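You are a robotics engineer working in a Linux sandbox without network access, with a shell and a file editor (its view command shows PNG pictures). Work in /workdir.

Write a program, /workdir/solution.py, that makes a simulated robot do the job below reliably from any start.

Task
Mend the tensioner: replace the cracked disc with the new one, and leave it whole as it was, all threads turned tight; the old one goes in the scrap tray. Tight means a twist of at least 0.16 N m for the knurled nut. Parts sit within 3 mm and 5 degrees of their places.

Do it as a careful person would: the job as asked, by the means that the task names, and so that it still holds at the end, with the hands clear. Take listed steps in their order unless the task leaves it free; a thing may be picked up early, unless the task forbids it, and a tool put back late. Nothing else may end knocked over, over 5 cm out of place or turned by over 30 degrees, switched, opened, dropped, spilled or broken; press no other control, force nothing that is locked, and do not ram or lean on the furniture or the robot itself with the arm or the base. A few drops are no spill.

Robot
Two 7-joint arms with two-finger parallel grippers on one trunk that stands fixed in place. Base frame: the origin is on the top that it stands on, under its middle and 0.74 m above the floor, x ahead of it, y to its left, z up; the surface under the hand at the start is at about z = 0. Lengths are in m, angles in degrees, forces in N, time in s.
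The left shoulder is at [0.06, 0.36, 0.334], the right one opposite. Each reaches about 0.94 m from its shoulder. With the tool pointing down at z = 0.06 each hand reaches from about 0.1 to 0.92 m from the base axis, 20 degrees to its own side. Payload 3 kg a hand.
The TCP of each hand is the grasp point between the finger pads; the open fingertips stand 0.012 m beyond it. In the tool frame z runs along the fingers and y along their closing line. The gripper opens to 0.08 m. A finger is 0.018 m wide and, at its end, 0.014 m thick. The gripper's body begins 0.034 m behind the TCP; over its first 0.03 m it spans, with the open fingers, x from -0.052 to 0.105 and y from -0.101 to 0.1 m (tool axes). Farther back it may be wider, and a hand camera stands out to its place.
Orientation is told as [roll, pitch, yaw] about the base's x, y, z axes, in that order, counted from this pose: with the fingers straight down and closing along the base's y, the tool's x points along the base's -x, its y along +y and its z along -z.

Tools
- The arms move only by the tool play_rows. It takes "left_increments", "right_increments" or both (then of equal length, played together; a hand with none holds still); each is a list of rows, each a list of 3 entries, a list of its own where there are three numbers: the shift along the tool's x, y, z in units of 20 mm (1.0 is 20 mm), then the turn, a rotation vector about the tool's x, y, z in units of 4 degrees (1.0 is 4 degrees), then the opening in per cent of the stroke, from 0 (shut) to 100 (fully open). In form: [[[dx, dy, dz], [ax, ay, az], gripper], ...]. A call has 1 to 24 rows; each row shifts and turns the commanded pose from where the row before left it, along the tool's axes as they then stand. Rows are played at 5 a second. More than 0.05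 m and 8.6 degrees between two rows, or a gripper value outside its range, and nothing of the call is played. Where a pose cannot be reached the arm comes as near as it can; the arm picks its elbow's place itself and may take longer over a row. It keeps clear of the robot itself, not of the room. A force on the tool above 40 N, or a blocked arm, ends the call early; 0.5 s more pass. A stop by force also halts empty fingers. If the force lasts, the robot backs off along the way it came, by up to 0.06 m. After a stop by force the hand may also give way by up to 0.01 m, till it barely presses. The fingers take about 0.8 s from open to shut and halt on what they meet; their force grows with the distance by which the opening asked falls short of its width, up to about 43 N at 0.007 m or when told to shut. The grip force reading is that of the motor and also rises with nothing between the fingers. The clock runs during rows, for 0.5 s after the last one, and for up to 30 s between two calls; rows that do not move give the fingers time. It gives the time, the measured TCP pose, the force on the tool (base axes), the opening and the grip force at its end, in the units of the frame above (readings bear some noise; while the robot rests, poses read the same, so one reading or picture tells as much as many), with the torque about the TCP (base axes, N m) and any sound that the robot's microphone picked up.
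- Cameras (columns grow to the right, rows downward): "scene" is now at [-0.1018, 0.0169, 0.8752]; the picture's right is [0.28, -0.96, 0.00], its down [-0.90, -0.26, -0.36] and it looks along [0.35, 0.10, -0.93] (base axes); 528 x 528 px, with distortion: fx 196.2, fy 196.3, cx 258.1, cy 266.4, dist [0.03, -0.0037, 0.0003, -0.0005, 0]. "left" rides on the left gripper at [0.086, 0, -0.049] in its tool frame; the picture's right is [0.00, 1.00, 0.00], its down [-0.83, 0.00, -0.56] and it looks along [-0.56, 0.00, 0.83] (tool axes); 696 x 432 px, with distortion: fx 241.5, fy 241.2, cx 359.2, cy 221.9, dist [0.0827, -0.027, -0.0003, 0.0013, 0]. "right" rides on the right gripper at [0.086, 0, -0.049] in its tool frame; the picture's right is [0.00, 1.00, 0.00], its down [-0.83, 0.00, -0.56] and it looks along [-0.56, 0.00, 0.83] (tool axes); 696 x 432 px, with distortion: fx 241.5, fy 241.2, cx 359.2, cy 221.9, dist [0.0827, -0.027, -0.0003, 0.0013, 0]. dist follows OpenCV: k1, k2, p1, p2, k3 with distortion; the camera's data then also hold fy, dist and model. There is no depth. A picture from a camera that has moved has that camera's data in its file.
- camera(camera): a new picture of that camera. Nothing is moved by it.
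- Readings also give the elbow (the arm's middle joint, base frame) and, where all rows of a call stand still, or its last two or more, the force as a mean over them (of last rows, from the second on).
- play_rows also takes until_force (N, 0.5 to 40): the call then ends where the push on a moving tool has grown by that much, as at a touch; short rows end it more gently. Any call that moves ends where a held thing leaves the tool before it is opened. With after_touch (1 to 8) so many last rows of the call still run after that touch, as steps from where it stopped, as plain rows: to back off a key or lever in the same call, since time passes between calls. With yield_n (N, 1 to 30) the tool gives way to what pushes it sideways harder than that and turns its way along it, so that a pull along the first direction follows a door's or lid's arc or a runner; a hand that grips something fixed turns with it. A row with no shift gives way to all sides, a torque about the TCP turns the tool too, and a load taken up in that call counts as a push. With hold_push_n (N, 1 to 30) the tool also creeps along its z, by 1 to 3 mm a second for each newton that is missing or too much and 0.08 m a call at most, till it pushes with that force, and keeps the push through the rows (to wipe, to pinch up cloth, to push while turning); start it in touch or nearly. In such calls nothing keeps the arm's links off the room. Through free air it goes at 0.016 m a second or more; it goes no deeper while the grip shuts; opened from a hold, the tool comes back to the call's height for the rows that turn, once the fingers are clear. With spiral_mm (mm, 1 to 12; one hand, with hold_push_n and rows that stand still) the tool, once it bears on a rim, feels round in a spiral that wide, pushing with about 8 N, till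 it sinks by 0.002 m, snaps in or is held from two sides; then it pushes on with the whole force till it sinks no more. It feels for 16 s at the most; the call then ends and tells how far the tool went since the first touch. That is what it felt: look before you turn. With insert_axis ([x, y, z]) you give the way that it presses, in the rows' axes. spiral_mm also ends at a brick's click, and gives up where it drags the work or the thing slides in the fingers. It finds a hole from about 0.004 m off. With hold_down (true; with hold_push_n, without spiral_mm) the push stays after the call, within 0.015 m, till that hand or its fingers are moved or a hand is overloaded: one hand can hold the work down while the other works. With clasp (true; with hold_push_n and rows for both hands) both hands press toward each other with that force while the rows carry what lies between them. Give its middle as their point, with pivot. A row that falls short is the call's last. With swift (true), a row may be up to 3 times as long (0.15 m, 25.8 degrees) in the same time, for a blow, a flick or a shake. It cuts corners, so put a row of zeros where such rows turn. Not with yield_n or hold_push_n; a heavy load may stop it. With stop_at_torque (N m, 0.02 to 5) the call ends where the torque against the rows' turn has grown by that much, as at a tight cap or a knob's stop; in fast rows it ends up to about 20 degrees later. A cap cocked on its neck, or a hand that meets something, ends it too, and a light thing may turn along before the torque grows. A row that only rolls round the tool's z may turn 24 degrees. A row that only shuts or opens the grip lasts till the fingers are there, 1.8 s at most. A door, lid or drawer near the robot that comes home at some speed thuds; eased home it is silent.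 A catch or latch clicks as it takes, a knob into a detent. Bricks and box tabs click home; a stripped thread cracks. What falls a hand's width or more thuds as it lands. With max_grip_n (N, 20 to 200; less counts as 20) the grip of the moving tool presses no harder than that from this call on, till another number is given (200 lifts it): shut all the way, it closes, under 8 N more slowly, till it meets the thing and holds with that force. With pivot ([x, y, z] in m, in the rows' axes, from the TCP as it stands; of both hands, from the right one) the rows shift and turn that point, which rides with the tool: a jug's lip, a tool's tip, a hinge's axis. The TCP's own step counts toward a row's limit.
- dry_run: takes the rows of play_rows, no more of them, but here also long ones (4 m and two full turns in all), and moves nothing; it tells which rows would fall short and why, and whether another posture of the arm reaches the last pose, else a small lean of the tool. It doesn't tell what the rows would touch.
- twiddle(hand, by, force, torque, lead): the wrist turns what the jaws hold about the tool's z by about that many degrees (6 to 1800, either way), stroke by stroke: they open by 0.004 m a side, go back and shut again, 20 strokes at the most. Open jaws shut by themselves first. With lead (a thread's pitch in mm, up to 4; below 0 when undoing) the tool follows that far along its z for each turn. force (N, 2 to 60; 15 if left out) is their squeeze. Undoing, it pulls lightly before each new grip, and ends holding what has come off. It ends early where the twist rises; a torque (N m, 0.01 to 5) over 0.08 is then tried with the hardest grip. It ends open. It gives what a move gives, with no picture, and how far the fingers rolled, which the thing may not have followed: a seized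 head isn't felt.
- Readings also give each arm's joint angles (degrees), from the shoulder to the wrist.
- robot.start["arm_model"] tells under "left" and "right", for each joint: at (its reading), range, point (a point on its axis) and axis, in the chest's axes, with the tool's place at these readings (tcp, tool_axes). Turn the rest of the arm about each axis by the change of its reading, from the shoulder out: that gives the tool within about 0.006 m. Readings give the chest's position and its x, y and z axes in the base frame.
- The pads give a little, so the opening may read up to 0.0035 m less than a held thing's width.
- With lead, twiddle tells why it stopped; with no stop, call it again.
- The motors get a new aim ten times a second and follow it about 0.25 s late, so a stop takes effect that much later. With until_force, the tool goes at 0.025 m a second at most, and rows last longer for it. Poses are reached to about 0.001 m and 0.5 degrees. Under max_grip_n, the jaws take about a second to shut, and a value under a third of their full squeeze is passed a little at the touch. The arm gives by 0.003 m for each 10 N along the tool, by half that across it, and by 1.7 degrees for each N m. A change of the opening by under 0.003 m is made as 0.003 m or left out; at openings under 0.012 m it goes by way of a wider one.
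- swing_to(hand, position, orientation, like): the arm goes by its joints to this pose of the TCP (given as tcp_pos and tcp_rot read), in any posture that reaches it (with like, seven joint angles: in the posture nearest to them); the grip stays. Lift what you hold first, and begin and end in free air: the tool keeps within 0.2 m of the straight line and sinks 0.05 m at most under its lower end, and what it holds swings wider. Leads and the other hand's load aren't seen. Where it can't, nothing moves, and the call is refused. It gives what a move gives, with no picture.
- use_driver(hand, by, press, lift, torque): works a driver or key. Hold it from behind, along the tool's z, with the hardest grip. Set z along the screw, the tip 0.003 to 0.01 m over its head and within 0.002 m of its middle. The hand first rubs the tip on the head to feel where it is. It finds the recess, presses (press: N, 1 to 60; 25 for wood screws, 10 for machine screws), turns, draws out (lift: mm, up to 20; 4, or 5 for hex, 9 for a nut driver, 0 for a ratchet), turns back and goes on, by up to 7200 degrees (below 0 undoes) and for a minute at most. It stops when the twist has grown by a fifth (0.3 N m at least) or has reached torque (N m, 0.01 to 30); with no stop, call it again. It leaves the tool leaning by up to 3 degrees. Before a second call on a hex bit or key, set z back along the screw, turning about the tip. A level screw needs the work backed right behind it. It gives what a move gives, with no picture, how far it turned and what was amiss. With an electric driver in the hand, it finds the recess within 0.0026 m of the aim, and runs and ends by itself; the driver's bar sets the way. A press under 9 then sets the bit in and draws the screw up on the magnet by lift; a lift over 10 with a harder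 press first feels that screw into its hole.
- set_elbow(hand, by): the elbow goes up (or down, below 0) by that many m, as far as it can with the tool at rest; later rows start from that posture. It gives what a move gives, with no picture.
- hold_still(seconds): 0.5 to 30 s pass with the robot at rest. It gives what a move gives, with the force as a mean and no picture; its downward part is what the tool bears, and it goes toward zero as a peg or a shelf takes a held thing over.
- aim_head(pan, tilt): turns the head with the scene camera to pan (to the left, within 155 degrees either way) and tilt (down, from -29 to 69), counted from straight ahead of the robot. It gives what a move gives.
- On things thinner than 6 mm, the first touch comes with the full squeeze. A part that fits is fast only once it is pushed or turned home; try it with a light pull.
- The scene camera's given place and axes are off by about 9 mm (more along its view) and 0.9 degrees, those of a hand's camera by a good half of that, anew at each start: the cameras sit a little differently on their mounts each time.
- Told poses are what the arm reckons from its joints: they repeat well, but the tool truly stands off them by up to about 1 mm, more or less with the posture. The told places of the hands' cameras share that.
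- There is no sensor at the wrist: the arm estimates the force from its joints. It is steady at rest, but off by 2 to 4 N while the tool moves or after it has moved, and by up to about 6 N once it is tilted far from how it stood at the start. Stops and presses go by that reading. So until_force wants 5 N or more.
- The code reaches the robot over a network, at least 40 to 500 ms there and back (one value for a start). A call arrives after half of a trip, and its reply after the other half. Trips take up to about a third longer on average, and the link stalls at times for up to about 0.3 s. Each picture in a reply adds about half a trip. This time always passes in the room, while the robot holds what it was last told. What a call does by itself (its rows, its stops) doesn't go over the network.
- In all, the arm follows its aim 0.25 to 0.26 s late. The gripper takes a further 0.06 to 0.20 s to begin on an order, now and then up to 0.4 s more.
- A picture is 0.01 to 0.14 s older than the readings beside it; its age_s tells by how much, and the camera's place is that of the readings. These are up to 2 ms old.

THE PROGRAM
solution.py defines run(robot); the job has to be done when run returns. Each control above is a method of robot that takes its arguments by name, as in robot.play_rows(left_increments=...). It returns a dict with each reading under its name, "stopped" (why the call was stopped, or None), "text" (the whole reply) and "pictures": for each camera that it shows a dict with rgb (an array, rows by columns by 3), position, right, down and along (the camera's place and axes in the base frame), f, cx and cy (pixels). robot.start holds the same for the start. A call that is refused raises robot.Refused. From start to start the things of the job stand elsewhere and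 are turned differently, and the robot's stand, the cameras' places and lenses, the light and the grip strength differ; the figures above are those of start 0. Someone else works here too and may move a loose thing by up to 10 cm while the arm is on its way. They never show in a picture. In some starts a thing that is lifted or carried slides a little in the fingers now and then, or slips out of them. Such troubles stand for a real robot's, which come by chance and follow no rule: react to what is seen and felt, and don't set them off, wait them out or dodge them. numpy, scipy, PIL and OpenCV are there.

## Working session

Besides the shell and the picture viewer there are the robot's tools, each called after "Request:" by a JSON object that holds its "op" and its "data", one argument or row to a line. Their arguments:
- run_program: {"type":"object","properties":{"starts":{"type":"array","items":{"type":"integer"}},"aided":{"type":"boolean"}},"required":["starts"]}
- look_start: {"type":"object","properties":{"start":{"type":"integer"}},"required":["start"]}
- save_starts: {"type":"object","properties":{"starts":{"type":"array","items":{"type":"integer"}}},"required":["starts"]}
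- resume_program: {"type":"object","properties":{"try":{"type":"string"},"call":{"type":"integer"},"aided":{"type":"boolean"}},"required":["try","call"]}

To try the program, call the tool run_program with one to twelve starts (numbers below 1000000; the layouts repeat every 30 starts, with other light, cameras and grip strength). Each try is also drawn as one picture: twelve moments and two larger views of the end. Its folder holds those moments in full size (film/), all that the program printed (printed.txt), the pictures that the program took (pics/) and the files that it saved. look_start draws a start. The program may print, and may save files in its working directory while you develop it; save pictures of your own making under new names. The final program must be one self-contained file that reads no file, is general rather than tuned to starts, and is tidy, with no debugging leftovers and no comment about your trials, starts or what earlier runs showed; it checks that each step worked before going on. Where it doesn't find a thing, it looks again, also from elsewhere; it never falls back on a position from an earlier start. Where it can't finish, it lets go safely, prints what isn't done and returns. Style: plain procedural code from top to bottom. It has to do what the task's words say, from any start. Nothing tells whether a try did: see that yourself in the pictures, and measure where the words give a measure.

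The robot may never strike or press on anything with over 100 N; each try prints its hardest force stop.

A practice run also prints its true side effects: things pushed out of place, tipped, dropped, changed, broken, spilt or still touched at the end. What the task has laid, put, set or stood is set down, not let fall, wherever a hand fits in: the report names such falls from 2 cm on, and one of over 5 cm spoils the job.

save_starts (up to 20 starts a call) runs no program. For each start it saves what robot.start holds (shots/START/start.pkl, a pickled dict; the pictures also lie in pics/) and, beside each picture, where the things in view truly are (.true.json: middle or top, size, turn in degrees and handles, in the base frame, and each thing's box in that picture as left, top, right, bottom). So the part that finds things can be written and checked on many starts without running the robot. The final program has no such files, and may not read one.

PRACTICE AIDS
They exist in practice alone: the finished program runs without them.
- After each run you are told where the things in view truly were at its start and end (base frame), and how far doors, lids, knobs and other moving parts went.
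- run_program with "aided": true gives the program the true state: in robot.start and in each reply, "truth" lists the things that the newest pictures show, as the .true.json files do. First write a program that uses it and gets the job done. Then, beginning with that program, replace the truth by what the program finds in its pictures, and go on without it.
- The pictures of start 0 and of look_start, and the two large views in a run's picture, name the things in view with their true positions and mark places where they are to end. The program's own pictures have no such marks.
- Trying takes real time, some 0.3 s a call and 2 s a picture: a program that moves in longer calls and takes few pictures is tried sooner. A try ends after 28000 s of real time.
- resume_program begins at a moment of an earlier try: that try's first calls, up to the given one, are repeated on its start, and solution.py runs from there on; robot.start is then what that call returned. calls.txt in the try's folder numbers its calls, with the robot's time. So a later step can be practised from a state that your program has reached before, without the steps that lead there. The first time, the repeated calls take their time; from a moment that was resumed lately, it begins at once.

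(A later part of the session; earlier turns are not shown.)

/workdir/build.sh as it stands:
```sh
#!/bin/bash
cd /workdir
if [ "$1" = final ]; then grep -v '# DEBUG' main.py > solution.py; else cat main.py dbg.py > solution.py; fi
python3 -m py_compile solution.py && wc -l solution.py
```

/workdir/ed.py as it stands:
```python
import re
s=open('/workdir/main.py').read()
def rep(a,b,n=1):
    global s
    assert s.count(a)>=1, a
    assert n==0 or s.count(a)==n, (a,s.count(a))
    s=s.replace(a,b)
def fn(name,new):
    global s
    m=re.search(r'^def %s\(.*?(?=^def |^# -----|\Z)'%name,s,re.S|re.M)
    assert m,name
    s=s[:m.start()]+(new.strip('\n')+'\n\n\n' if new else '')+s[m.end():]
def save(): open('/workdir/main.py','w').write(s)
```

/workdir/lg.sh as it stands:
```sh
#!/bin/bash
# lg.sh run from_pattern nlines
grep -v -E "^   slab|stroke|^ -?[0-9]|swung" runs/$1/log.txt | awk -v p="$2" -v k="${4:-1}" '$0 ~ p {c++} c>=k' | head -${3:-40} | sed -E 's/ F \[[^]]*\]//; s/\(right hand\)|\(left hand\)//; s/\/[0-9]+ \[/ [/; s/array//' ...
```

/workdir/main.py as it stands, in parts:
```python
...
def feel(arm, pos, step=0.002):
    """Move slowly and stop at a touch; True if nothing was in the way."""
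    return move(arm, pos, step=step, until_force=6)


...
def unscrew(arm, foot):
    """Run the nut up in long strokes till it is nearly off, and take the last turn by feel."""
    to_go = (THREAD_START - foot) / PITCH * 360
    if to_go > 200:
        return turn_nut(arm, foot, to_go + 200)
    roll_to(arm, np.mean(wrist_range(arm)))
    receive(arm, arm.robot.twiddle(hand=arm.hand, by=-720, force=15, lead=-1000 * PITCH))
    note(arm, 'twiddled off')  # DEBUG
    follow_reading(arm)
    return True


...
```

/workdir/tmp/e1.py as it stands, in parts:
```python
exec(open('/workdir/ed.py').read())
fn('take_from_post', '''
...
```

```bash
cd /workdir && grep -v "^   post\|^      foot\|^  v" runs/023_start9/log.txt | cut -c1-260
```

```text
l twiddled off t254/243 [132.7, -60.3, 101.2] [0.0, -0.7, -58.5] w 0.0274 44.7 F [0.9, 0.3, -1.4] ['fingers rolled: -265.0', 'strokes: 9', 'stopped: it has come off its thread and is still held']
l closed on nut t256/249 [132.7, -60.3, 101.2] [0.0, -0.7, -58.5] w 0.0274 43.9 F [0.8, 0.3, -1.4] 
      TRUE brass weight [0.132, -0.061, 0.064] 0
      TRUE cracked disc [0.132, -0.061, 0.05] 0
INJECT at 0.10691746362250036
      TRUE knurled nut [0.132, -0.061, 0.088] 0
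l twiddled off t329/472 [131.4, -61.4, 102.5] [-0.3, -0.3, 12.3] w 0.0266 20.3 F [0.8, 1.0, -2.1] ['fingers rolled: -641.0', 'strokes: 5', 'stopped: it has come off its thread and is still held']
l closed on nut t331/476 [131.4, -61.4, 102.4] [-0.3, -0.3, 12.3] w 0.0266 42.7 F [0.8, 1.0, -2.1] 
INJECT at 0.10177701399269419
      TRUE knurled nut [0.132, -0.061, 0.088] 0
l twiddled off t419/730 [133.0, -60.5, 97.9] [0.4, 0.0, -88.1] w 0.0433 0.0 F [0.9, 0.2, -0.5] ['fingers rolled: -720.0', 'strokes: 6']
l closed on nut t422/742 [133.0, -60.5, 97.9] [0.4, 0.0, -88.1] w 0.027 43.5 F [0.9, 0.1, -0.4] 
l stop t422/748 [132.9, -60.4, 97.9] [0.4, 0.0, -88.1] w 0.027 43.1 F [0.7, 0.0, -0.4] ['stopped in row 3 (left hand): touch']
l twiddled off t453/844 [132.8, -60.3, 100.7] [-0.2, -0.7, 12.4] w 0.0278 16.5 F [0.4, 1.3, -0.7] ['fingers rolled: -280.0', 'strokes: 3', 'stopped: it has come off its thread and is still held']
l closed on nut t455/849 [132.8, -60.3, 100.5] [-0.2, -0.7, 12.4] w 0.0274 42.3 F [0.4, 1.3, -0.7] 
INJECT at 0.09857362933510673
      TRUE knurled nut [0.132, -0.061, 0.088] 0
l twiddled off t538/1056 [133.1, -60.1, 97.1] [0.2, 0.3, -117.1] w 0.0429 0.0 F [0.6, 1.4, -1.2] ['fingers rolled: -354.0', 'strokes: 8', 'stopped: it turns too hard, or the strokes slip, at about 0.61 N m']
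l closed on nut t541/1064 [133.1, -60.1, 97.0] [0.2, 0.3, -117.1] w 0.027 43.0 F [0.5, 1.5, -1.2] 
l stop t542/1069 [133.0, -60.1, 97.0] [0.2, 0.4, -117.1] w 0.027 42.9 F [0.4, 1.6, -1.3] ['stopped in row 3 (left hand): touch']
l twiddled off t622/1297 [132.6, -60.3, 101.6] [0.0, -0.2, 98.6] w 0.027 16.2 F [-0.4, 0.0, -1.4] ['fingers rolled: -600.0', 'strokes: 8', 'stopped: it has come off its thread and is still held']
l closed on nut t624/1304 [132.6, -60.3, 101.5] [0.0, -0.2, 98.6] w 0.0266 42.0 F [-0.4, 0.1, -1.5] 
INJECT at 0.09823138689739941
      TRUE knurled nut [0.132, -0.061, 0.088] 0
l twiddled off t716/1626 [133.3, -60.3, 101.3] [0.1, -0.3, 8.2] w 0.0278 16.8 F [1.8, 0.6, -1.7] ['fingers rolled: -700.0', 'strokes: 9', 'stopped: it has come off its thread and is still held']
l closed on nut t718/1633 [133.3, -60.3, 101.1] [0.1, -0.3, 8.2] w 0.0274 42.5 F [1.8, 0.6, -1.8] 
INJECT at 0.10938578334880382
      TRUE knurled nut [0.132, -0.061, 0.088] 0
l twiddled off t802/1952 [133.0, -60.0, 97.4] [0.0, 0.3, -85.7] w 0.0433 0.2 F [0.9, 0.9, -1.6] ['fingers rolled: -720.0', 'strokes: 6']
l closed on nut t805/1973 [133.0, -60.0, 97.4] [0.0, 0.3, -85.7] w 0.027 43.1 F [1.1, 0.8, -1.6] 
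l stop t806/1979 [132.9, -59.9, 97.4] [0.0, 0.3, -85.7] w 0.027 43.2 F [0.8, 0.1, -2.2] ['stopped in row 3 (left hand): touch']
      TRUE knurled nut [0.133, -0.06, 0.088] 0
l twiddled off t837/2104 [133.4, -60.0, 100.6] [0.2, 0.2, 14.7] w 0.0274 16.9 F [0.6, 0.2, -1.3] ['fingers rolled: -280.0', 'strokes: 3', 'stopped: it has come off its thread and is still held']
l closed on nut t839/2108 [133.4, -60.0, 100.5] [0.2, 0.2, 14.7] w 0.027 42.2 F [0.7, 0.3, -1.5] 
INJECT at 0.11077857808188811
```

```bash
cd /workdir && cat > tmp/e2.py <<'EOF'
exec(open('/workdir/ed.py').read())
rep('''    """Run the nut up in long strokes till it is nearly off, and take the last turn by feel."""''', '''    """Run the nut off its thread: in long strokes, or by feel if it sits on the first turn only."""''')
save()
EOF
python3 tmp/e2.py && ./build.sh final && cp solution.py old/final_v3b.py && (cat main.py dbg.py; echo "SEED, PFLIP = 0, 0.5"; cat exp_slip.py) > solution.py && python3 -m py_compile solution.py
```

```text
1208 solution.py
```

Request:
{"op": "run_program", "data": {
  "starts": [0,2,3,6,7,8,10,11],
  "aided": true
}}

```text
start 0: the program ran to its end; ended at 837 s after 440 calls; force stops 0; side effects: tensioner worn was dropped, not set down; picture: runs/024_start0/film.png
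truly, at the start (base frame, m): tensioner base middle [0.3, 0.111, 0.043], turned -74.0 degrees; seat plate middle [0.3, 0.111, 0.039], turned -74.0 degrees; disc middle [0.394, -0.078, 0.014], turned -79.0 degrees; brass weight middle [0.3, 0.111, 0.064], turned -74.0 degrees; knurled nut middle [0.3, 0.111, 0.081], turned -74.0 degrees; cracked disc middle [0.3, 0.111, 0.05], turned -74.0 degrees; scrap tin top [0.312, 0.303, 0.004], turned -61.0 degrees; tensioner leaflet middle [0.605, 0.013, 0.133], turned -84.0 degrees; scrap tray middle [0.312, 0.303, 0.013], turned -61.0 degrees; tensioner parts board middle [0.353, -0.104, 0.008], turned -71.0 degrees
truly, at the end (base frame, m): tensioner base middle [0.3, 0.111, 0.043], turned -74.0 degrees; seat plate middle [0.3, 0.111, 0.04], turned -74.0 degrees; disc middle [0.394, -0.078, 0.014], turned -79.0 degrees; brass weight middle [0.17, -0.031, 0.008], turned -30.0 degrees; knurled nut middle [0.182, 0.045, 0.008], turned -32.0 degrees; cracked disc middle [0.297, 0.209, 0.021], turned 86.0 degrees; scrap tin top [0.312, 0.303, 0.004], turned -61.0 degrees; scrap tray middle [0.312, 0.303, 0.013], turned -61.0 degrees
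Stopped: could not find the cracked disc. Not done: put the cracked disc in the scrap tray; fit the new disc; fit the weight; fit the nut; turn the nut tight; check the scrap tray. real 1629 s

start 2: the program ran to its end; ended at 808 s after 469 calls; force stops 0; side effects: none; picture: runs/024_start2/film.png
truly, at the start (base frame, m): tensioner base middle [0.309, 0.022, 0.043], turned -78.0 degrees; disc middle [0.35, -0.188, 0.014], turned -64.0 degrees; brass weight middle [0.309, 0.022, 0.064], turned -78.0 degrees; knurled nut middle [0.309, 0.022, 0.081], turned -78.0 degrees; cracked disc middle [0.309, 0.022, 0.05], turned -78.0 degrees; scrap tin top [0.289, 0.214, 0.004], turned -58.0 degrees; tensioner leaflet middle [0.588, 0.028, 0.133], turned -96.0 degrees; tensioner parts board middle [0.355, -0.189, 0.008], turned -100.0 degrees; scrap tray middle [0.289, 0.214, 0.013], turned -58.0 degrees
truly, at the end (base frame, m): tensioner base middle [0.309, 0.022, 0.043], turned -78.0 degrees; seat plate middle [0.31, 0.023, 0.039], turned -77.0 degrees; disc middle [0.31, 0.023, 0.05], turned -84.0 degrees; brass weight middle [0.309, 0.023, 0.064], turned -75.0 degrees; knurled nut middle [0.309, 0.022, 0.081], turned -61.0 degrees; cracked disc middle [0.288, 0.214, 0.01], turned 146.0 degrees; scrap tin top [0.289, 0.215, 0.004], turned -58.0 degrees
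The tensioner is mended, its nut is tight, and the cracked disc lies in the scrap tray. real 1998 s

start 3: the program ran to its end; ended at 682 s after 411 calls; force stops 0; side effects: none; picture: runs/024_start3/film.png
truly, at the start (base frame, m): tensioner base middle [0.282, -0.074, 0.043], turned -115.0 degrees; disc middle [0.317, -0.306, 0.014], turned -42.0 degrees; brass weight middle [0.282, -0.074, 0.064], turned -115.0 degrees; knurled nut middle [0.282, -0.074, 0.081], turned -115.0 degrees; cracked disc middle [0.282, -0.074, 0.05], turned -115.0 degrees; scrap tin top [0.322, 0.145, 0.004], turned -83.0 degrees; tensioner leaflet middle [0.574, -0.148, 0.133], turned -103.0 degrees; tensioner parts board middle [0.322, -0.282, 0.008], turned -86.0 degrees
truly, at the end (base frame, m): tensioner base middle [0.281, -0.074, 0.043], turned -115.0 degrees; seat plate middle [0.281, -0.074, 0.039], turned -115.0 degrees; disc middle [0.281, -0.075, 0.05], turned -32.0 degrees; brass weight middle [0.282, -0.074, 0.064], turned -56.0 degrees; knurled nut middle [0.281, -0.074, 0.081], turned -80.0 degrees; cracked disc middle [0.319, 0.144, 0.01], turned -156.0 degrees; scrap tin top [0.322, 0.145, 0.004], turned -83.0 degrees
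The tensioner is mended, its nut is tight, and the cracked disc lies in the scrap tray. real 1683 s

start 6: the program ran to its end; ended at 1327 s after 759 calls; force stops 1, the hardest at 64 N; side effects: none; picture: runs/024_start6/film.png
truly, at the start (base frame, m): tensioner base middle [0.212, 0.063, 0.043], turned -57.0 degrees; disc middle [0.262, -0.082, 0.014], turned -80.0 degrees; brass weight middle [0.212, 0.063, 0.064], turned -57.0 degrees; knurled nut middle [0.212, 0.063, 0.081], turned -57.0 degrees; cracked disc middle [0.212, 0.063, 0.05], turned -57.0 degrees; scrap tin top [0.266, 0.258, 0.004], turned -85.0 degrees; tensioner leaflet middle [0.539, -0.031, 0.133], turned -94.0 degrees; scrap tray middle [0.266, 0.258, 0.013], turned -85.0 degrees
truly, at the end (base frame, m): tensioner base middle [0.211, 0.09, 0.043], turned -86.0 degrees; seat plate middle [0.211, 0.09, 0.039], turned -87.0 degrees; disc middle [0.211, 0.089, 0.05], turned -108.0 degrees; brass weight middle [0.211, 0.09, 0.064], turned -97.0 degrees; knurled nut middle [0.211, 0.09, 0.081], turned 84.0 degrees; cracked disc middle [0.259, 0.227, 0.01], turned -84.0 degrees; scrap tin top [0.267, 0.262, 0.004], turned -86.0 degrees
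The tensioner is mended, its nut is tight, and the cracked disc lies in the scrap tray. real 2736 s

start 7: the program ran to its end; ended at 572 s after 366 calls; force stops 0; side effects: none; picture: runs/024_start7/film.png
truly, at the start (base frame, m): tensioner base middle [0.336, 0.068, 0.043], turned -136.0 degrees; disc middle [0.298, -0.068, 0.014], turned -174.0 degrees; brass weight middle [0.336, 0.068, 0.064], turned -136.0 degrees; knurled nut middle [0.336, 0.068, 0.081], turned -136.0 degrees; cracked disc middle [0.336, 0.068, 0.05], turned -136.0 degrees; scrap tin top [0.298, 0.297, 0.004], turned -80.0 degrees; tensioner leaflet middle [0.542, 0.124, 0.133], turned -88.0 degrees; scrap tray middle [0.298, 0.297, 0.013], turned -80.0 degrees
truly, at the end (base frame, m): tensioner base middle [0.336, 0.068, 0.043], turned -136.0 degrees; seat plate middle [0.336, 0.069, 0.039], turned -135.0 degrees; disc middle [0.336, 0.069, 0.05], turned 46.0 degrees; brass weight middle [0.336, 0.068, 0.064], turned -166.0 degrees; knurled nut middle [0.336, 0.068, 0.081], turned 146.0 degrees; cracked disc middle [0.298, 0.299, 0.01], turned 46.0 degrees; scrap tin top [0.298, 0.297, 0.004], turned -80.0 degrees; scrap tray middle [0.298, 0.297, 0.013], turned -80.0 degrees
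The tensioner is mended, its nut is tight, and the cracked disc lies in the scrap tray. real 1413 s

start 8: the program ran to its end; ended at 818 s after 484 calls; force stops 0; side effects: none; picture: runs/024_start8/film.png
truly, at the start (base frame, m): tensioner base middle [0.3, -0.017, 0.043], turned -64.0 degrees; disc middle [0.25, -0.245, 0.014], turned -16.0 degrees; brass weight middle [0.3, -0.017, 0.064], turned -64.0 degrees; knurled nut middle [0.3, -0.017, 0.081], turned -64.0 degrees; cracked disc middle [0.3, -0.017, 0.05], turned -64.0 degrees; scrap tin top [0.301, 0.197, 0.004], turned -83.0 degrees; tensioner leaflet middle [0.548, -0.034, 0.133], turned -93.0 degrees; tensioner parts board middle [0.273, -0.236, 0.008], turned -63.0 degrees; scrap tray middle [0.301, 0.197, 0.013], turned -83.0 degrees
truly, at the end (base frame, m): tensioner base middle [0.3, -0.017, 0.043], turned -65.0 degrees; seat plate middle [0.3, -0.017, 0.039], turned -65.0 degrees; disc middle [0.299, -0.018, 0.05], turned 4.0 degrees; brass weight middle [0.299, -0.017, 0.064], turned -104.0 degrees; knurled nut middle [0.3, -0.017, 0.081], turned -36.0 degrees; cracked disc middle [0.298, 0.196, 0.01], turned -173.0 degrees; scrap tin top [0.301, 0.197, 0.004], turned -83.0 degrees
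The tensioner is mended, its nut is tight, and the cracked disc lies in the scrap tray. real 1932 s

start 10: the program ran to its end; ended at 284 s after 199 calls; force stops 0; side effects: none; picture: runs/024_start10/film.png
truly, at the start (base frame, m): tensioner base middle [0.422, -0.027, 0.043], turned -97.0 degrees; disc middle [0.341, -0.182, 0.014], turned 85.0 degrees; brass weight middle [0.422, -0.027, 0.064], turned -97.0 degrees; knurled nut middle [0.422, -0.027, 0.081], turned -97.0 degrees; cracked disc middle [0.422, -0.027, 0.05], turned -97.0 degrees; scrap tin top [0.332, 0.148, 0.004], turned -83.0 degrees; tensioner leaflet middle [0.619, -0.005, 0.133], turned -88.0 degrees; tensioner parts board middle [0.313, -0.255, 0.008], turned -95.0 degrees; scrap tray middle [0.332, 0.148, 0.013], turned -83.0 degrees
truly, at the end (base frame, m): tensioner base middle [0.422, -0.027, 0.043], turned -97.0 degrees; seat plate middle [0.422, -0.027, 0.039], turned -98.0 degrees; disc middle [0.341, -0.182, 0.014], turned 85.0 degrees; brass weight middle [0.422, -0.027, 0.064], turned -98.0 degrees; knurled nut middle [0.36, -0.028, 0.008], turned -3.0 degrees; cracked disc middle [0.422, -0.027, 0.05], turned -98.0 degrees; scrap tin top [0.332, 0.148, 0.004], turned -83.0 degrees
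Stopped: could not take hold of the nut. Not done: take the nut off; take the weight off; put the cracked disc in the scrap tray; fit the new disc; fit the weight; fit the nut; turn the nut tight; check the scrap tray. real 786 s

start 11: the program ran to its end; ended at 382 s after 209 calls; force stops 0; side effects: none; picture: runs/024_start11/film.png
truly, at the start (base frame, m): tensioner base middle [0.264, -0.032, 0.043], turned -81.0 degrees; disc middle [0.237, -0.174, 0.014], turned -82.0 degrees; brass weight middle [0.264, -0.032, 0.064], turned -81.0 degrees; knurled nut middle [0.264, -0.032, 0.081], turned -81.0 degrees; cracked disc middle [0.264, -0.032, 0.05], turned -81.0 degrees; scrap tin top [0.237, 0.157, 0.004], turned -102.0 degrees; tensioner leaflet middle [0.479, 0.025, 0.133], turned -94.0 degrees; scrap tray middle [0.237, 0.157, 0.013], turned -102.0 degrees
truly, at the end (base frame, m): tensioner base middle [0.264, -0.032, 0.043], turned -81.0 degrees; seat plate middle [0.264, -0.031, 0.039], turned -81.0 degrees; disc middle [0.237, -0.174, 0.014], turned -82.0 degrees; brass weight middle [0.264, -0.031, 0.064], turned -81.0 degrees; knurled nut middle [0.225, -0.024, 0.026], turned 57.0 degrees; cracked disc middle [0.264, -0.031, 0.05], turned -81.0 degrees; scrap tin top [0.237, 0.157, 0.004], turned -102.0 degrees
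Stopped: could not find the nut. Not done: take the nut off; take the weight off; put the cracked disc in the scrap tray; fit the new disc; fit the weight; fit the nut; turn the nut tight; check the scrap tray. real 865 s
```

```bash
cd /workdir && ./lg.sh 024_start10 INJECT 70
```

```text
INJECT nut 11 of 13
r SLIPPED nut t169 [352.8, -28.3, 125.3] [0.2, -0.3, 71.2] w 0.038 0.0 ['heard: thud']
r hover nut clear 0.02 t172 [352.9, -28.5, 124.8] [-0.1, 0.0, 0.0] w 0.038 0.0 
      TRUE knurled nut [0.36, -0.028, 0.008] 0
  v13 t173 [353.0, -28.0, 125.0] 0
   find nut 25 0.90 [360.5 -28.4   0. ] 0
r hover nut clear -0.24 t175 [361.1, -29.2, 125.1] [-0.1, 0.0, 0.1] w 0.038 0.1 
  v14 t176 [361.0, -29.0, 125.0] 0
   find nut 20 0.93 [360.5 -28.5   0. ] 0
  v15 t181 [361.0, -29.0, 50.0] 0
   near nut 1.00 0.99 [360.9 -28.5   0. ] 0 (([360.4, -28.4,   0.7]), 0)
r stop t185 [361.0, -28.5, 27.0] [-0.1, -0.2, 0.0] w 0.038 0.0 ['stopped in row 8 : touch']
r hover nut clear -0.25 t188 [360.9, -28.4, 124.4] [-0.1, 0.0, 0.1] w 0.038 0.0 
  v16 t189 [361.0, -28.0, 124.0] 0
   find nut 22 0.88 [360.4 -28.4   0. ] 0
  v17 t194 [360.0, -29.0, 49.0] 0
   near nut 0.98 1.00 [360.6 -28.7   0. ] 0 (([ 3.604e+02, -2.870e+01,  3.000e-01]), 1)
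r stop t198 [360.3, -28.1, 26.9] [-0.1, -0.1, 0.1] w 0.038 0.0 ['stopped in row 8 : touch']
r hover nut clear -0.24 t201 [361.7, -29.0, 124.9] [-0.1, 0.4, 0.1] w 0.038 0.1 
  v18 t202 [362.0, -29.0, 125.0] 0
   find nut 21 0.92 [360.5 -28.5   0. ] 0
  v19 t206 [360.0, -29.0, 49.0] 0
   near nut 0.98 0.97 [360.7 -28.6   0. ] 0 (([360.3, -28.5,   0.6]), 0)
r stop t210 [361.2, -28.2, 27.3] [-0.1, 0.2, 0.0] w 0.038 0.1 ['stopped in row 7 : touch']
r hover nut clear -0.24 t214 [360.8, -29.0, 124.6] [-0.1, 0.4, 0.1] w 0.038 0.0 
  v20 t215 [361.0, -29.0, 125.0] 0
   find nut 23 0.91 [360.5 -28.4   0. ] 0
  v21 t219 [360.0, -29.0, 49.0] 0
   near nut 0.98 0.98 [360.9 -28.6   0. ] 0 (([360.3, -28.5,   0.7]), 0)
r stop t224 [361.2, -28.4, 26.8] [0.3, -0.4, -0.2] w 0.038 0.0 ['stopped in row 8 : touch']
r hover nut clear -0.25 t227 [361.8, -28.7, 124.2] [-0.2, 0.7, 0.3] w 0.038 0.1 
  v22 t228 [362.0, -29.0, 124.0] 0
   find nut 24 0.88 [360.8 -28.5   0. ] 0
  v23 t232 [360.0, -28.0, 49.0] 0
   near nut 1.00 0.98 [360.5 -28.6   0. ] 0 (([360.2, -28.6,   0.4]), 0)
r stop t236 [360.7, -28.3, 27.4] [-0.2, 0.5, 0.3] w 0.038 0.1 ['stopped in row 7 : touch']
r hover nut clear -0.24 t240 [360.6, -29.2, 125.2] [-0.2, 0.2, -0.2] w 0.038 0.0 
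  v24 t241 [360.0, -29.0, 125.0] 0
   find nut 19 0.86 [360.5 -28.6   0. ] 0
  v25 t245 [360.0, -28.0, 50.0] 0
   near nut 0.98 0.97 [360.7 -28.6   0. ] 0 (([360.3, -28.6,   0.5]), 0)
r stop t249 [361.2, -27.9, 27.0] [-0.2, 0.0, -0.2] w 0.038 0.1 ['stopped in row 8 : touch']
r hover nut clear -0.24 t252 [361.0, -29.6, 124.8] [0.4, 0.0, -0.2] w 0.038 0.0 
  v26 t253 [361.0, -30.0, 125.0] 0
   find nut 20 0.91 [360.8 -28.4   0. ] 0
  v27 t258 [361.0, -29.0, 49.0] 0
   near nut 0.98 0.98 [360.7 -28.4   0. ] 0 (([360.3, -28.4,   0.5]), 0)
r stop t262 [360.7, -28.1, 27.1] [0.4, -0.2, -0.2] w 0.038 0.1 ['stopped in row 8 : touch']
r hover nut clear -0.24 t265 [360.4, -28.0, 124.7] [-0.1, 0.0, 0.4] w 0.038 0.0 
  v28 t266 [360.0, -28.0, 125.0] 0
   find nut 19 0.88 [360.3 -28.5   0. ] 0
  v29 t271 [360.0, -29.0, 50.0] 0
   near nut 0.97 0.97 [360.8 -28.6   0. ] 0 (([360.5, -28.5,   0.4]), 1)
r stop t275 [360.6, -28.0, 27.0] [-0.2, 0.0, 0.2] w 0.038 0.1 ['stopped in row 8 : touch']
Stopped: could not take hold of the nut. Not done: take the nut off; take the weight off; put the cracked disc in the scrap tray; fit the new disc; fit the weight; fit th
```

```bash
cd /workdir && ./lg.sh 024_start11 INJECT 70
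```

```text
INJECT nut 0 of 2
r SLIPPED nut t163 [254.0, -30.6, 124.1] [0.1, 0.0, 156.3] w 0.0382 0.1 
r hover nut clear 1.00 t168 [264.3, -32.1, 124.7] [0.0, 0.2, -0.1] w 0.0382 0.0 
      TRUE knurled nut [0.225, -0.024, 0.026] 180
  v13 t169 [264.0, -32.0, 125.0] 0
   post nut 0.85 [264.  -31.7] None bare 0.85 home 0.58
  v14 t173 [280.0, 0.0, 349.0] 0
   find nut 4 0.99 [225.7 -24.1  34. ] 180
r hover nut clear 0.30 t183 [224.8, -24.6, 124.6] [-0.2, -0.1, 179.8] w 0.0796 0.1 
  v15 t184 [225.0, -24.0, 125.0] 180
   find nut 16 0.55 None False
   askew nut []
  v16 t196 [280.0, 1.0, 350.0] 0
   find nut 0 0.55 None False
   changes [[226.0, -22.0]]
  v17 t201 [220.0, 130.0, 300.0] 0
   find nut 36 0.55 None False
   changes []
  v18 t206 [219.0, -129.0, 299.0] 0
   find nut 45 0.56 [ 297.  -101.2   16. ] 180
r hover nut clear -0.52 t212 [296.4, -100.8, 125.1] [0.2, 0.3, 9.8] w 0.0796 0.1 
  v19 t213 [296.0, -101.0, 125.0] 10
   find nut 23 0.71 [225.2 -24.4  34. ] 180
   askew nut ['0.54/93', '0.46/58', '0.46/124']
  v20 t220 [281.0, -0.0, 350.0] 0
r hover nut clear 0.30 t230 [225.7, -24.4, 124.6] [-0.1, 0.0, 179.8] w 0.0796 0.1 
  v21 t231 [226.0, -24.0, 124.0] 180
   find nut 19 0.55 None False
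   askew nut []
  v22 t243 [280.0, -0.0, 350.0] 0
   find nut 0 0.55 None False
   changes [[226.0, -22.0]]
  v23 t247 [219.0, 131.0, 300.0] 0
   find nut 43 0.55 None False
   changes []
  v24 t253 [220.0, -130.0, 300.0] 0
   find nut 46 0.59 [ 296.8 -101.4   16. ] 180
r hover nut clear -0.53 t259 [296.3, -101.2, 125.3] [0.0, 0.0, 10.2] w 0.0796 0.0 
  v25 t260 [296.0, -101.0, 124.0] 10
   find nut 24 0.71 [225.4 -24.5  34. ] 180
   askew nut ['0.63/91', '0.52/42', '0.48/58']
  v26 t267 [280.0, 0.0, 350.0] 0
r hover nut clear 0.30 t277 [225.7, -24.7, 124.7] [0.0, 0.1, 179.8] w 0.0796 0.1 
  v27 t278 [226.0, -25.0, 125.0] 180
   find nut 19 0.55 None False
   askew nut []
  v28 t290 [280.0, 0.0, 350.0] 0
   find nut 0 0.55 None False
   changes [[226.0, -20.0]]
  v29 t294 [221.0, 130.0, 300.0] 0
   find nut 42 0.64 [219.7 -37.7  34. ] 180
r hover nut clear 0.30 t303 [219.9, -38.4, 125.8] [0.0, 0.1, 160.0] w 0.0796 0.0 
  v30 t304 [220.0, -38.0, 126.0] 160
   find nut 15 0.55 None False
   askew nut ['0.57/65', '0.56/139', '0.51/166']
  v31 t315 [280.0, 0.0, 350.0] 0
   find nut 1 0.55 None False
   changes [[226.0, -20.0]]
  v32 t320 [220.0, 130.0, 300.0] 0
   find nut 41 0.55 None False
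   changes []
  v33 t325 [220.0, -130.0, 300.0] 0
   find nut 45 0.55 None False
   changes []
  v34 t330 [340.0, -0.0, 330.0] 0
   find nut 36 0.55 None False
   changes []
r hover nut clear 1.00 t335 [263.9, -31.7, 125.0] [0.2, 0.1, 0.0] w 0.0796 0.0 
  v35 t336 [264.0, -32.0, 125.0] 0
   post nut 0.85 [264.4 -31.7] None bare 0.85 home 0.57
```

```bash
cd /workdir && ./lg.sh 024_start0 "INJECT cracked" 75
```

```text
INJECT cracked disc 5 of 7
r SLIPPED cracked disc t354 [306.4, 212.9, 123.8] [-0.1, 0.0, -14.7] w 0.0558 0.0 
r hover cracked disc clear 0.62 t363 [306.7, 212.3, 124.6] [0.1, 0.3, -89.9] w 0.0558 0.0 
      TRUE cracked disc [0.297, 0.209, 0.021] 128
  v27 t364 [307.0, 212.0, 125.0] -90
   find cracked disc 21 0.55 None False
   askew cracked disc ['0.54/36', '0.54/67', '0.54/136']
  v28 t378 [281.0, 0.0, 350.0] 0
   find cracked disc 7 0.55 None False
   changes [[310.0, 220.0], [306.0, 190.0], [178.0, 28.0], [60.0, -140.0]]
r hover cracked disc clear 0.19 t390 [306.4, 190.5, 125.0] [0.0, -0.3, -90.1] w 0.0798 0.0 
  v29 t391 [307.0, 190.0, 124.0] -90
   find cracked disc 23 0.55 None False
   askew cracked disc ['0.50/37', '0.49/88', '0.49/90']
  v30 t406 [281.0, 0.0, 350.0] 0
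   find cracked disc 6 0.55 None False
   changes [[310.0, 220.0], [180.0, 28.0], [304.0, 188.0], [60.0, -142.0], [72.0, -112.0]]
r hover cracked disc clear 0.70 t413 [180.1, 27.8, 125.6] [-0.1, 0.2, 70.0] w 0.0798 0.0 
  v31 t414 [180.0, 28.0, 125.0] 70
   find cracked disc 32 0.55 None False
   askew cracked disc []
  v32 t423 [280.0, -0.0, 350.0] 0
   find cracked disc 4 0.55 None False
   changes [[310.0, 220.0], [304.0, 188.0], [178.0, 26.0], [60.0, -146.0], [70.0, -118.0]]
l hover cracked disc clear 1.00 t442 [59.2, -146.5, 126.0] [-0.1, -0.1, -40.1] w 0.0436 0.1 
  v33 t444 [59.0, -146.0, 126.0] -40
   find cracked disc 20 0.55 None False
   askew cracked disc []
  v34 t451 [280.0, 0.0, 350.0] 0
   find cracked disc 4 0.55 None False
   changes [[288.0, 222.0], [306.0, 188.0], [280.0, 84.0], [266.0, 150.0], [40.0, 170.0]]
r hover cracked disc clear 0.35 t467 [288.8, 220.6, 123.8] [-0.1, -0.1, -39.9] w 0.0798 0.0 
  v35 t468 [288.0, 220.0, 123.0] -40
   find cracked disc 24 0.55 None False
   askew cracked disc ['0.99/51', '0.99/51', '0.97/129']
r hover cracked disc clear 0.70 t481 [298.4, 206.8, 123.5] [0.2, 0.0, -89.6] w 0.0798 0.0 
  v36 t482 [298.0, 207.0, 124.0] -90
   find cracked disc 19 0.55 None False
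   askew cracked disc ['0.63/87', '0.63/94', '0.62/64']
  v37 t496 [280.0, 1.0, 350.0] 0
   find cracked disc 6 0.55 None False
   changes [[310.0, 220.0], [178.0, 28.0], [306.0, 190.0], [278.0, 192.0], [60.0, -144.0]]
r hover cracked disc clear 0.15 t509 [277.6, 192.9, 124.6] [-0.2, 0.0, -70.1] w 0.0798 0.0 
  v38 t510 [277.0, 192.0, 124.0] -70
   find cracked disc 22 0.55 None False
   askew cracked disc ['0.82/92', '0.82/88', '0.74/50']
  v39 t525 [280.0, 0.0, 350.0] 0
r hover cracked disc clear 0.70 t537 [295.9, 212.1, 124.6] [-0.1, 0.0, -90.1] w 0.0798 0.1 
  v40 t538 [296.0, 212.0, 125.0] -90
   find cracked disc 15 0.55 None False
   askew cracked disc ['0.57/138', '0.53/43', '0.53/35']
  v41 t552 [280.0, 0.0, 350.0] 0
   find cracked disc 3 0.55 None False
   changes [[310.0, 220.0], [180.0, 28.0], [306.0, 190.0], [60.0, -148.0], [68.0, -114.0]]
  v42 t557 [220.0, 130.0, 300.0] 0
   find cracked disc 37 0.55 None False
   changes []
  v43 t564 [220.0, -130.0, 300.0] 0
   find cracked disc 36 0.55 None False
   changes []
  v44 t570 [341.0, 0.0, 330.0] 0
   find cracked disc 56 0.55 None False
   changes []
r hover cracked disc clear 1.00 t577 [297.4, 110.2, 125.1] [0.0, 0.1, -20.0] w 0.0798 0.1 
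  v45 t578 [298.0, 110.0, 125.0] -20
   post cracked disc 0.68 [299.7 110.6] None bare 0.68 home 0.48
  v46 t584 [280.0, 0.0, 351.0] 0
   find cracked disc 9 0.68 [297.4 213.1   0. ] 0
r hover cracked disc clear 0.70 t596 [298.0, 213.5, 124.9] [0.0, -0.1, -99.9] w 0.0798 0.2 
  v47 t597 [298.0, 213.0, 125.0] -100
   find cracked disc 23 0.55 None False
   askew cracked disc ['0.57/40', '0.57/41', '0.57/138']
  v48 t611 [280.0, 0.0, 350.0] 0
   find cracked disc 6 0.55 None False
   changes [[310.0, 220.0], [182.0, 28.0], [306.0, 190.0], [60.0, -144.0]]
```

```bash
cd /workdir && grep -n "INJECT\|SLIPPED\|force\|TRUE seat" runs/024_start6/log.txt | cut -c1-220; grep -n "^   post" runs/024_start6/log.txt | cut -c1-60 | awk 'NR%3==0'; cat tl.py; cat tmp/t29.py | head -40
```

```text
45:INJECT flip
81:INJECT cracked disc 8 of 10
82:r SLIPPED cracked disc t293/868 [247.1, 199.3, 125.1] [-0.1, 0.1, 28.7] w 0.056 0.0 F [-1.3, -0.4, -1.7] ['heard: thud']
96:INJECT cracked disc 16 of 18
97:r SLIPPED cracked disc t337/930 [260.0, 227.0, 124.3] [-0.1, 0.4, 87.7] w 0.0557 0.1 F [-0.5, 0.0, -1.1] ['heard: thud']
223:l SLIPPED nut t649/1494 [366.1, 134.8, 95.9] [-0.1, -0.3, 0.0] w 0.0207 0.0 F [-0.4, -0.5, -1.5] ['stopped in row 6 (left hand): the held thing left the tool']
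255:r SLIPPED nut t757/1711 [364.4, 135.3, 125.1] [0.1, 0.4, -0.3] w 0.0207 0.1 F [-0.8, 1.6, -1.6] ['heard: thud', 'stopped in row 8 (right hand): the held thing left the tool']
286:INJECT nut 11 of 12
287:l SLIPPED nut t871/1946 [211.7, 61.5, 125.0] [0.0, -0.1, 0.0] w 0.0376 0.1 F [1.0, -0.5, -0.5] 
320:r SLIPPED nut t989/2138 [364.5, 134.4, 125.6] [-0.2, 0.0, 0.2] w 0.0209 0.0 F [-0.8, 0.3, -0.8] ['stopped in row 8 (right hand): the held thing left the tool']
379:l twiddled t1252/2642 [209.3, 87.0, 84.7] [0.5, 0.2, 37.2] w 0.0298 1.4 F [-3.4, 1.4, 3.4] ['stops so far: 1, the hardest at 64 N', 'stopped: the force on the tool passed its limit at 64 N (the readings are from afte
59:   post weight 0.80 [212.2  62.9] 0.056 bare 0.60 home 0.
80:   post cracked disc 0.79 [211.8  63.7] None bare 0.79 ho
186:   post weight 0.80 [211.7  63.3] None bare 0.80 home 0.
355:   post nut 0.79 [211.8  63.3] None bare 0.79 home 0.50
377:   post nut 0.82 [211.1  63.5] 0.073 bare 0.68 home 0.82
396:   post nut 0.82 [210.7  89.4] 0.073 bare 0.63 home 0.82
import glob, pickle, sys, time
exec(open('/workdir/main.py').read())
def new_view(picture, tcp, fix):
    return SimpleNamespace(picture=picture, tcp=tcp, fix=fix, rgb=cv2.GaussianBlur(picture['rgb'].astype(np.float32), (0, 0), 0.7))
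def getv(path, fix=None):
    d=pickle.load(open(path,'rb'))
    pic=list(d['pictures'].values())[0]
    T={t['name']:t for t in d.get('truth') or []}
    cam=list(d['pictures'])[0]; rd=d.get('reading',d)
    return new_view(pic, np.array(rd.get(cam+'_tcp_pos',[0,0,0])), np.zeros(6) if fix is None else fix), T, d
def vf(run,i): return glob.glob(f'/workdir/runs/{run}/v{i:02d}_*.pkl')[0]
def draw(view, solids, pose, k=4, size=150, gain=1.4, label=''):
    e=find_edges(view,solids,pose,2.5)
    px=project(view,placed(e.points,pose))
    c=px.mean(0).astype(int)-size//2
    M=np.float32([[k,0,-k*c[0]+k/2-0.5],[0,k,-k*c[1]+k/2-0.5]])
    im=cv2.warpAffine(np.clip(view.picture['rgb'].astype(float)*gain,0,255).astype(np.uint8),M,(size*k,size*k),flags=cv2.INTER_CUBIC)
    for p,q,w in zip(px,e.pixels,e.weights):
        cv2.circle(im,tuple(np.round(M@np.r_[p,1]).astype(int).tolist()),1,(0,255,0),-1)
        if w>0.1: cv2.circle(im,tuple(np.round(M@np.r_[q,1]).astype(int).tolist()),1,(255,0,255),-1)
    im=np.ascontiguousarray(np.rot90(im,2))
    cv2.putText(im,label,(3,14),0,0.5,(255,255,0),1)
    return im
def grid(L,n,name):
    L=list(L)
    while len(L)%n: L.append(L[0]*0)
    cv2.imwrite(name,np.vstack([np.hstack(L[i:i+n]) for i in range(0,len(L),n)])[...,::-1])
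np.set_printoptions(precision=2,suppress=True,linewidth=200)
def gv(run,i):
    f=vf(run,i); d=pickle.load(open(f,'rb')); v,T,d=getv(f,d['fix']); return v,d
def post_views(run):
    """(index, name, foot or None, fitted xy) from the log of a run"""
    out=[]; i=None
    for l in open(f'/workdir/runs/{run}/'+('printed.txt' if run<'018' else 'log.txt')+''):
        m=re.match(r'  v(\d+) ',l)
        if m: i=int(m.group(1))
        m=re.match(r'   post ([a-z ]+) (\d\.\d+) \[ *(\S+) +(\S+) *\] (\S+)',l)
        if m: out.append((i,m.group(1),None if m.group(5)=='None' else float(m.group(5)),np.array([float(m.group(3)),float(m.group(4))])/1000))
    return out
def crop(v,p,size=110,k=3,gain=1.5,label=''):
    c=project(v,np.array(p)).astype(int)-size//2
    M=np.float32([[k,0,-k*c[0]],[0,k,-k*c[1]]])
    im=cv2.warpAffine(np.clip(v.picture['rgb'].astype(float)*gain,0,255).astype(np.uint8),M,(size*k,size*k),flags=cv2.INTER_CUBIC)
    im=np.ascontiguousarray(np.rot90(im,2)); cv2.putText(im,label,(3,14),0,0.5,(255,255,0),1); return im
def find_views(run):
    """(index, name, score, foot) of the finds and near looks in a run's log"""
    out=[]; i=None
    for l in open(f'/workdir/runs/{run}/'+('printed.txt' if run<'018' else 'log.txt')):
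        m=re.match(r'  v(\d+) ',l)
        if m: i=int(m.group(1))
        m=re.match(r'   (?:find|near) ([a-z ]+) \S+ (\d\.\d+) \[ *(\S+) +(\S+) +(\S+?) *\]',l)
        if m: out.append((i,m.group(1),float(m.group(2)),np.array([float(m.group(k)) for k in (3,4,5)])/1000))
    return out
NAME = {'nut':'knurled nut', 'weight':'brass weight', 'cracked disc':'cracked disc', 'new disc':'disc'}
exec(open('/workdir/tl.py').read())
import builtins
def jobfor(run,d):
    slabs={}
    for l in open(f'runs/{run}/log.txt'):
        m=re.match(r'   slab (\w+) \S+ \[ *(\S+) +(\S+) +(\S+?) *\]',l)
        if m: slabs[m.group(1)]=np.array([float(m.group(k)) for k in (2,3,4)])
        m=re.match(r'   calibrated .*\] \[ *(\S+) +(\S+?) *\] \[',l)
        if m: slabs['base'][:2]=post=[float(m.group(k))/1000 for k in (1,2)]
    slabs['base'][:2]=post
    return SimpleNamespace(slabs=slabs,walls=np.zeros((0,4)),places={},arm=SimpleNamespace(table=d['table']),arms=[SimpleNamespace(shoulder=np.array([0.06,0.36*k])) for k in (1,-1)])
if __name__=='__main__':
  L=[]
  rng=np.random.default_rng(0)
  for run,i,name,c in (('019_start0',8,'nut',(0.269,0.131,0.026)),('019_start0',28,'cracked disc',(0.347,0.148,0.017)),('019_start8',28,'cracked disc',(0.358,-0.077,0.018)),('019_start7',18,'weight',(0.341,0.173,0.017)),('019_start8',8,'nut',(0.391,-0.258,0.014)),('019_start6',22,'weight',(0.127,0.3,0.017))):
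    for k in (1,2,3):
        v,d=gv(run,i+k); job=jobfor(run,d); t=time.time()
        g=floor_under(job,np.array(c)+rng.uniform(-0.006,0.006,3))
        if k<3: pose=find_near(job,v,name,g); keep=pose if pose is not None else resting(name,g)
        else:
            look=lambda a:v; set_gap=move=lambda *a,**k:True; pose=look_closely(job,name,keep)
        print('==',run,i+k,name,None if pose is None else (np.round((middle(name,pose)-c)*1000,1),round(lean_of(pose))),'%.1fs'%(time.time()-t))
        L.append(draw(v,PARTS[name].solids,pose if pose is not None else resting(name,g),k=2,size=150,label='%s %d %s'%(run[-1],i+k,pose is not None)))
  grid(L,6,'tmp/a.png')
```

```bash
cd /workdir && sed -n '200,400p' runs/024_start6/log.txt | grep -v "^   slab\|^ -\?[0-9]\|swung" | sed -E 's/\(right hand\)|\(left hand\)//; s/\/[0-9]+ \[/ [/; s/array//' | cut -c1-250 | awk 'NR<=45 || NR>=118'
```

```text
      foot 0.0557
r hover nut clear 1.00 t564 [367.1, 134.7, 125.1] [-0.2, 0.3, 0.0] w 0.0435 0.0 F [-1.9, 0.3, 1.1] 
  v48 t565 [366.0, 135.0, 125.0] 0
   find nut 17 0.79 [365.7 134.6  16. ] 180
  v49 t570 [366.0, 134.0, 50.0] 0
   near nut 0.73 0.73 [366.1 134.5  16. ] 180 (([365.6, 134.5,  16.5]), 179)
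r closed on nut t578 [366.4, 134.6, 14.6] [0.1, 0.0, 0.0] w 0.0266 27.0 F [-0.4, 0.6, 2.0] 
r offers t593 [349.7, -0.4, 300.8] [89.9, -45.1, 0.0] w 0.0266 26.8 F [-2.1, 0.9, -0.9] 
l closed on nut t604 [350.6, 13.7, 299.4] [-89.6, 45.0, 0.1] w 0.0268 26.9 F [-1.7, 0.6, 1.0] 
l hover nut clear 1.00 t621 [365.2, 134.9, 123.6] [-0.1, 0.2, 0.0] w 0.0268 26.3 F [0.3, -0.5, 1.6] 
l stop t626 [365.2, 134.5, 18.0] [-0.1, 0.2, 0.0] w 0.0268 26.3 F [-1.5, -1.8, 3.0] ['stopped in row 5 : touch']
l set down nut t626 [365.2, 134.5, 18.0] [-0.1, 0.2, 0.0] w 0.0268 26.3 F [-1.5, -1.8, 3.0] ['stopped in row 5 : touch']
      TRUE knurled nut [0.365, 0.135, 0.008] 0
  v50 t630 [366.0, 135.0, 75.0] 0
   find nut 11 0.71 [365.3 134.6   0. ] 0
l hover nut clear 1.00 t634 [364.7, 134.5, 124.3] [-0.1, -0.3, 0.0] w 0.0367 0.0 F [0.8, -1.9, -0.4] 
  v51 t635 [365.0, 134.0, 124.0] 0
   find nut 16 0.81 [365.2 134.4   0. ] 0
  v52 t640 [365.0, 134.0, 50.0] 0
   near nut 0.80 0.80 [365.7 134.6   0. ] 0 (([3.651e+02, 1.346e+02, 3.000e-01]), 1)
l closed on nut t648 [365.7, 135.0, 14.4] [0.0, -0.3, 0.0] w 0.0268 26.9 F [0.7, -1.4, 1.7] 
l SLIPPED nut t649 [366.1, 134.8, 95.9] [-0.1, -0.3, 0.0] w 0.0207 0.0 F [-0.4, -0.5, -1.5] ['stopped in row 6 : the held thing left the tool']
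l hover nut clear 1.00 t653 [366.2, 134.8, 124.7] [-0.1, -0.3, 0.0] w 0.0367 0.0 F [0.1, -1.6, -1.8] 
  v53 t654 [366.0, 135.0, 125.0] 0
   find nut 14 0.68 [380.8 178.5  16. ] 180
   askew nut ['0.48/70', '0.45/40', '0.44/98']
  v54 t662 [281.0, -0.0, 350.0] 0
l hover nut clear 1.00 t667 [380.9, 178.8, 125.3] [0.3, 0.2, 0.0] w 0.0798 0.2 F [-0.3, -1.2, 0.9] 
  v55 t668 [381.0, 179.0, 125.0] 0
   find nut 18 0.77 [380.6 178.2  16. ] 180
  v56 t673 [381.0, 178.0, 49.0] 0
   near nut 0.78 0.81 [381.3 178.2  16. ] 180 (([380.4, 178.2,  16.8]), 179)
l closed on nut t682 [381.4, 178.6, 14.3] [0.2, 0.1, -0.1] w 0.0272 30.6 F [0.4, -0.3, 1.5] 
l offers t698 [349.7, -0.1, 300.2] [-90.1, 45.2, -0.2] w 0.0272 25.9 F [0.4, -3.2, -0.3] 
r closed on nut t708 [350.0, -13.5, 300.0] [90.1, -45.2, -0.3] w 0.0272 30.7 F [-2.5, -1.4, -0.5] 
r hover nut clear 1.00 t726 [365.2, 135.2, 124.8] [0.1, -0.1, 0.2] w 0.0272 30.4 F [0.2, 1.7, 1.1] 
r stop t733 [364.8, 135.7, 14.9] [0.0, 0.0, 0.2] w 0.0272 30.6 F [-0.6, 1.1, 0.7] ['stopped in row 8 : touch']
r set down nut t733 [364.8, 135.7, 14.9] [0.0, 0.0, 0.2] w 0.0272 30.6 F [-0.6, 1.1, 0.7] ['stopped in row 8 : touch']
      TRUE knurled nut [0.364, 0.135, 0.008] 0
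  v57 t736 [365.0, 135.0, 74.0] 0
   find nut 10 0.84 [364.4 135.5   0. ] 0
r hover nut clear 1.00 t741 [364.9, 134.8, 125.6] [0.0, 0.0, 0.2] w 0.0372 0.1 F [-1.0, 1.4, -1.0] 
  v58 t742 [365.0, 135.0, 126.0] 0
   find nut 18 0.79 [364.1 135.4   0. ] 0
  v59 t747 [364.0, 136.0, 50.0] 0
l stop t1069 [379.2, 105.9, 14.5] [0.0, 0.1, 0.2] w 0.0272 30.5 F [-1.0, -0.6, 1.7] ['stopped in row 7 : touch']
l set down nut t1069 [379.2, 105.9, 14.5] [0.0, 0.1, 0.2] w 0.0272 30.5 F [-1.0, -0.6, 1.7] ['stopped in row 7 : touch']
      TRUE knurled nut [0.379, 0.106, 0.008] 0
  v78 t1072 [380.0, 106.0, 75.0] 0
   find nut 7 0.82 [379.3 105.8   0. ] 0
l hover nut clear 1.00 t1076 [378.9, 105.1, 125.3] [0.0, 0.1, 0.2] w 0.0372 0.1 F [-0.5, -0.4, -0.9] 
  v79 t1078 [379.0, 105.0, 125.0] 0
   find nut 21 0.83 [379.2 105.8   0. ] 0
  v80 t1082 [380.0, 106.0, 50.0] 0
   near nut 0.78 0.77 [379.8 105.9   0. ] 0 (([379.5, 105.9,   0. ]), 1)
l closed on nut t1090 [379.5, 106.0, 14.6] [0.0, 0.1, -0.3] w 0.0274 30.5 F [-0.9, -0.6, 1.6] 
l hover nut clear 1.00 t1096 [211.1, 61.6, 124.6] [-0.1, -0.3, -0.2] w 0.0274 30.0 F [0.6, -1.2, -0.1] 
  v81 t1097 [211.0, 62.0, 124.0] 0
   post nut 0.79 [211.8  63.3] None bare 0.79 home 0.50
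   free grip [ -0.4   0.  -14.2] expected -14.6
   grip nut 0.86 [  0.5  -0.  -14.6] [ 0.  -0.1]
l above post t1101 [211.1, 63.3, 105.9] [0.0, -0.3, 0.2] w 0.0274 30.6 F [-1.6, -0.1, -0.1] 
l stop t1102 [211.8, 62.9, 100.9] [0.0, -0.3, 0.2] w 0.0272 30.2 F [-0.2, -0.7, -0.8] ['stopped in row 5 : touch']
l circled 0.8 t1106 [211.6, 62.6, 98.4] [0.0, -0.3, 0.2] w 0.0272 30.2 F [0.4, 0.1, 0.6] 
l stop t1107 [212.1, 63.3, 95.2] [0.0, -0.4, 0.3] w 0.0272 29.7 F [1.0, 0.0, 0.2] ['stopped in row 3 : touch']
l pressed nut to 0.0806 t1107 [212.1, 63.3, 95.2] [0.0, -0.4, 0.3] w 0.0272 29.7 F [1.0, 0.0, 0.2] ['stopped in row 3 : touch']
      TRUE disc [0.212, 0.063, 0.05] 0
      TRUE knurled nut [0.212, 0.063, 0.088] 0
  v82 t1110 [211.0, 63.0, 125.0] 0
   post nut 0.81 [212.   63.1] 0.0805 bare 0.73 home 0.58
      foot 0.0808
  v83 t1112 [211.0, 63.0, 125.0] 0
   post nut 0.80 [212.   63.1] 0.0805 bare 0.72 home 0.56
      foot 0.0807
l stroke 0 of 9 by -220 t1122 [212.0, 63.3, 94.5] [-0.1, 0.1, -160.2] w 0.0274 21.6 F [-0.7, -0.7, 0.7] 
l stroke 8 of 9 by -220 t1174 [210.8, 63.2, 88.0] [-0.2, 0.0, -160.3] w 0.0268 19.4 F [-5.1, 0.9, 7.3] 
      TRUE disc [0.211, 0.064, 0.05] 0
      TRUE brass weight [0.211, 0.064, 0.064] 0
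      TRUE knurled nut [0.212, 0.064, 0.082] 0
  v84 t1178 [212.0, 63.0, 125.0] -160
   post nut 0.82 [211.1  63.5] 0.073 bare 0.68 home 0.82
      foot 0.0733
l twiddled t1252 [209.3, 87.0, 84.7] [0.5, 0.2, 37.2] w 0.0298 1.4 F [-3.4, 1.4, 3.4] ['stops so far: 1, the hardest at 64 N', 'stopped: the force on the tool passed its limit at 64 N (the readings are from after the stop)', 'fingers rolled: 433.0', 
l hover nut clear 1.00 t1256 [211.9, 63.4, 123.8] [0.2, 0.0, -0.5] w 0.0369 0.1 F [-0.7, 1.4, 0.6] ['stops so far: 1, the hardest at 64 N']
      TRUE disc [0.211, 0.089, 0.05] 0
      TRUE brass weight [0.211, 0.09, 0.064] 0
      TRUE knurled nut [0.211, 0.09, 0.081] 0
  v85 t1257 [212.0, 63.0, 124.0] 0
   post nut 0.21 [211.1  53.1] 0.079 bare 0.14 home 0.18
  v86 t1262 [280.0, 0.0, 350.0] 0
l hover nut clear 1.00 t1267 [209.6, 88.1, 125.4] [-0.1, 0.0, 0.0] w 0.0798 0.0 F [-0.5, -0.7, 1.3] ['stops so far: 1, the hardest at 64 N']
  v87 t1268 [210.0, 88.0, 125.0] 0
   post nut 0.85 [210.9  89.2] 0.073 bare 0.61 home 0.85
      foot 0.0729
l twiddled t1293 [210.9, 89.0, 87.0] [0.0, 0.1, -82.1] w 0.0429 0.1 F [-0.4, -1.0, -0.4] ['stops so far: 1, the hardest at 64 N', 'fingers rolled: 22.0', 'strokes: 2', 'stopped: the twist at the wrist rose to the torque asked for']
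  v88 t1296 [211.0, 89.0, 125.0] -82
   post nut 0.82 [210.7  89.4] 0.073 bare 0.63 home 0.82
      foot 0.0729
r hover cracked disc clear -0.20 t1314 [258.6, 225.9, 125.0] [0.0, 0.2, 70.2] w 0.037 0.0 F [-1.2, 0.9, 1.0] ['stops so far: 1, the hardest at 64 N']
```

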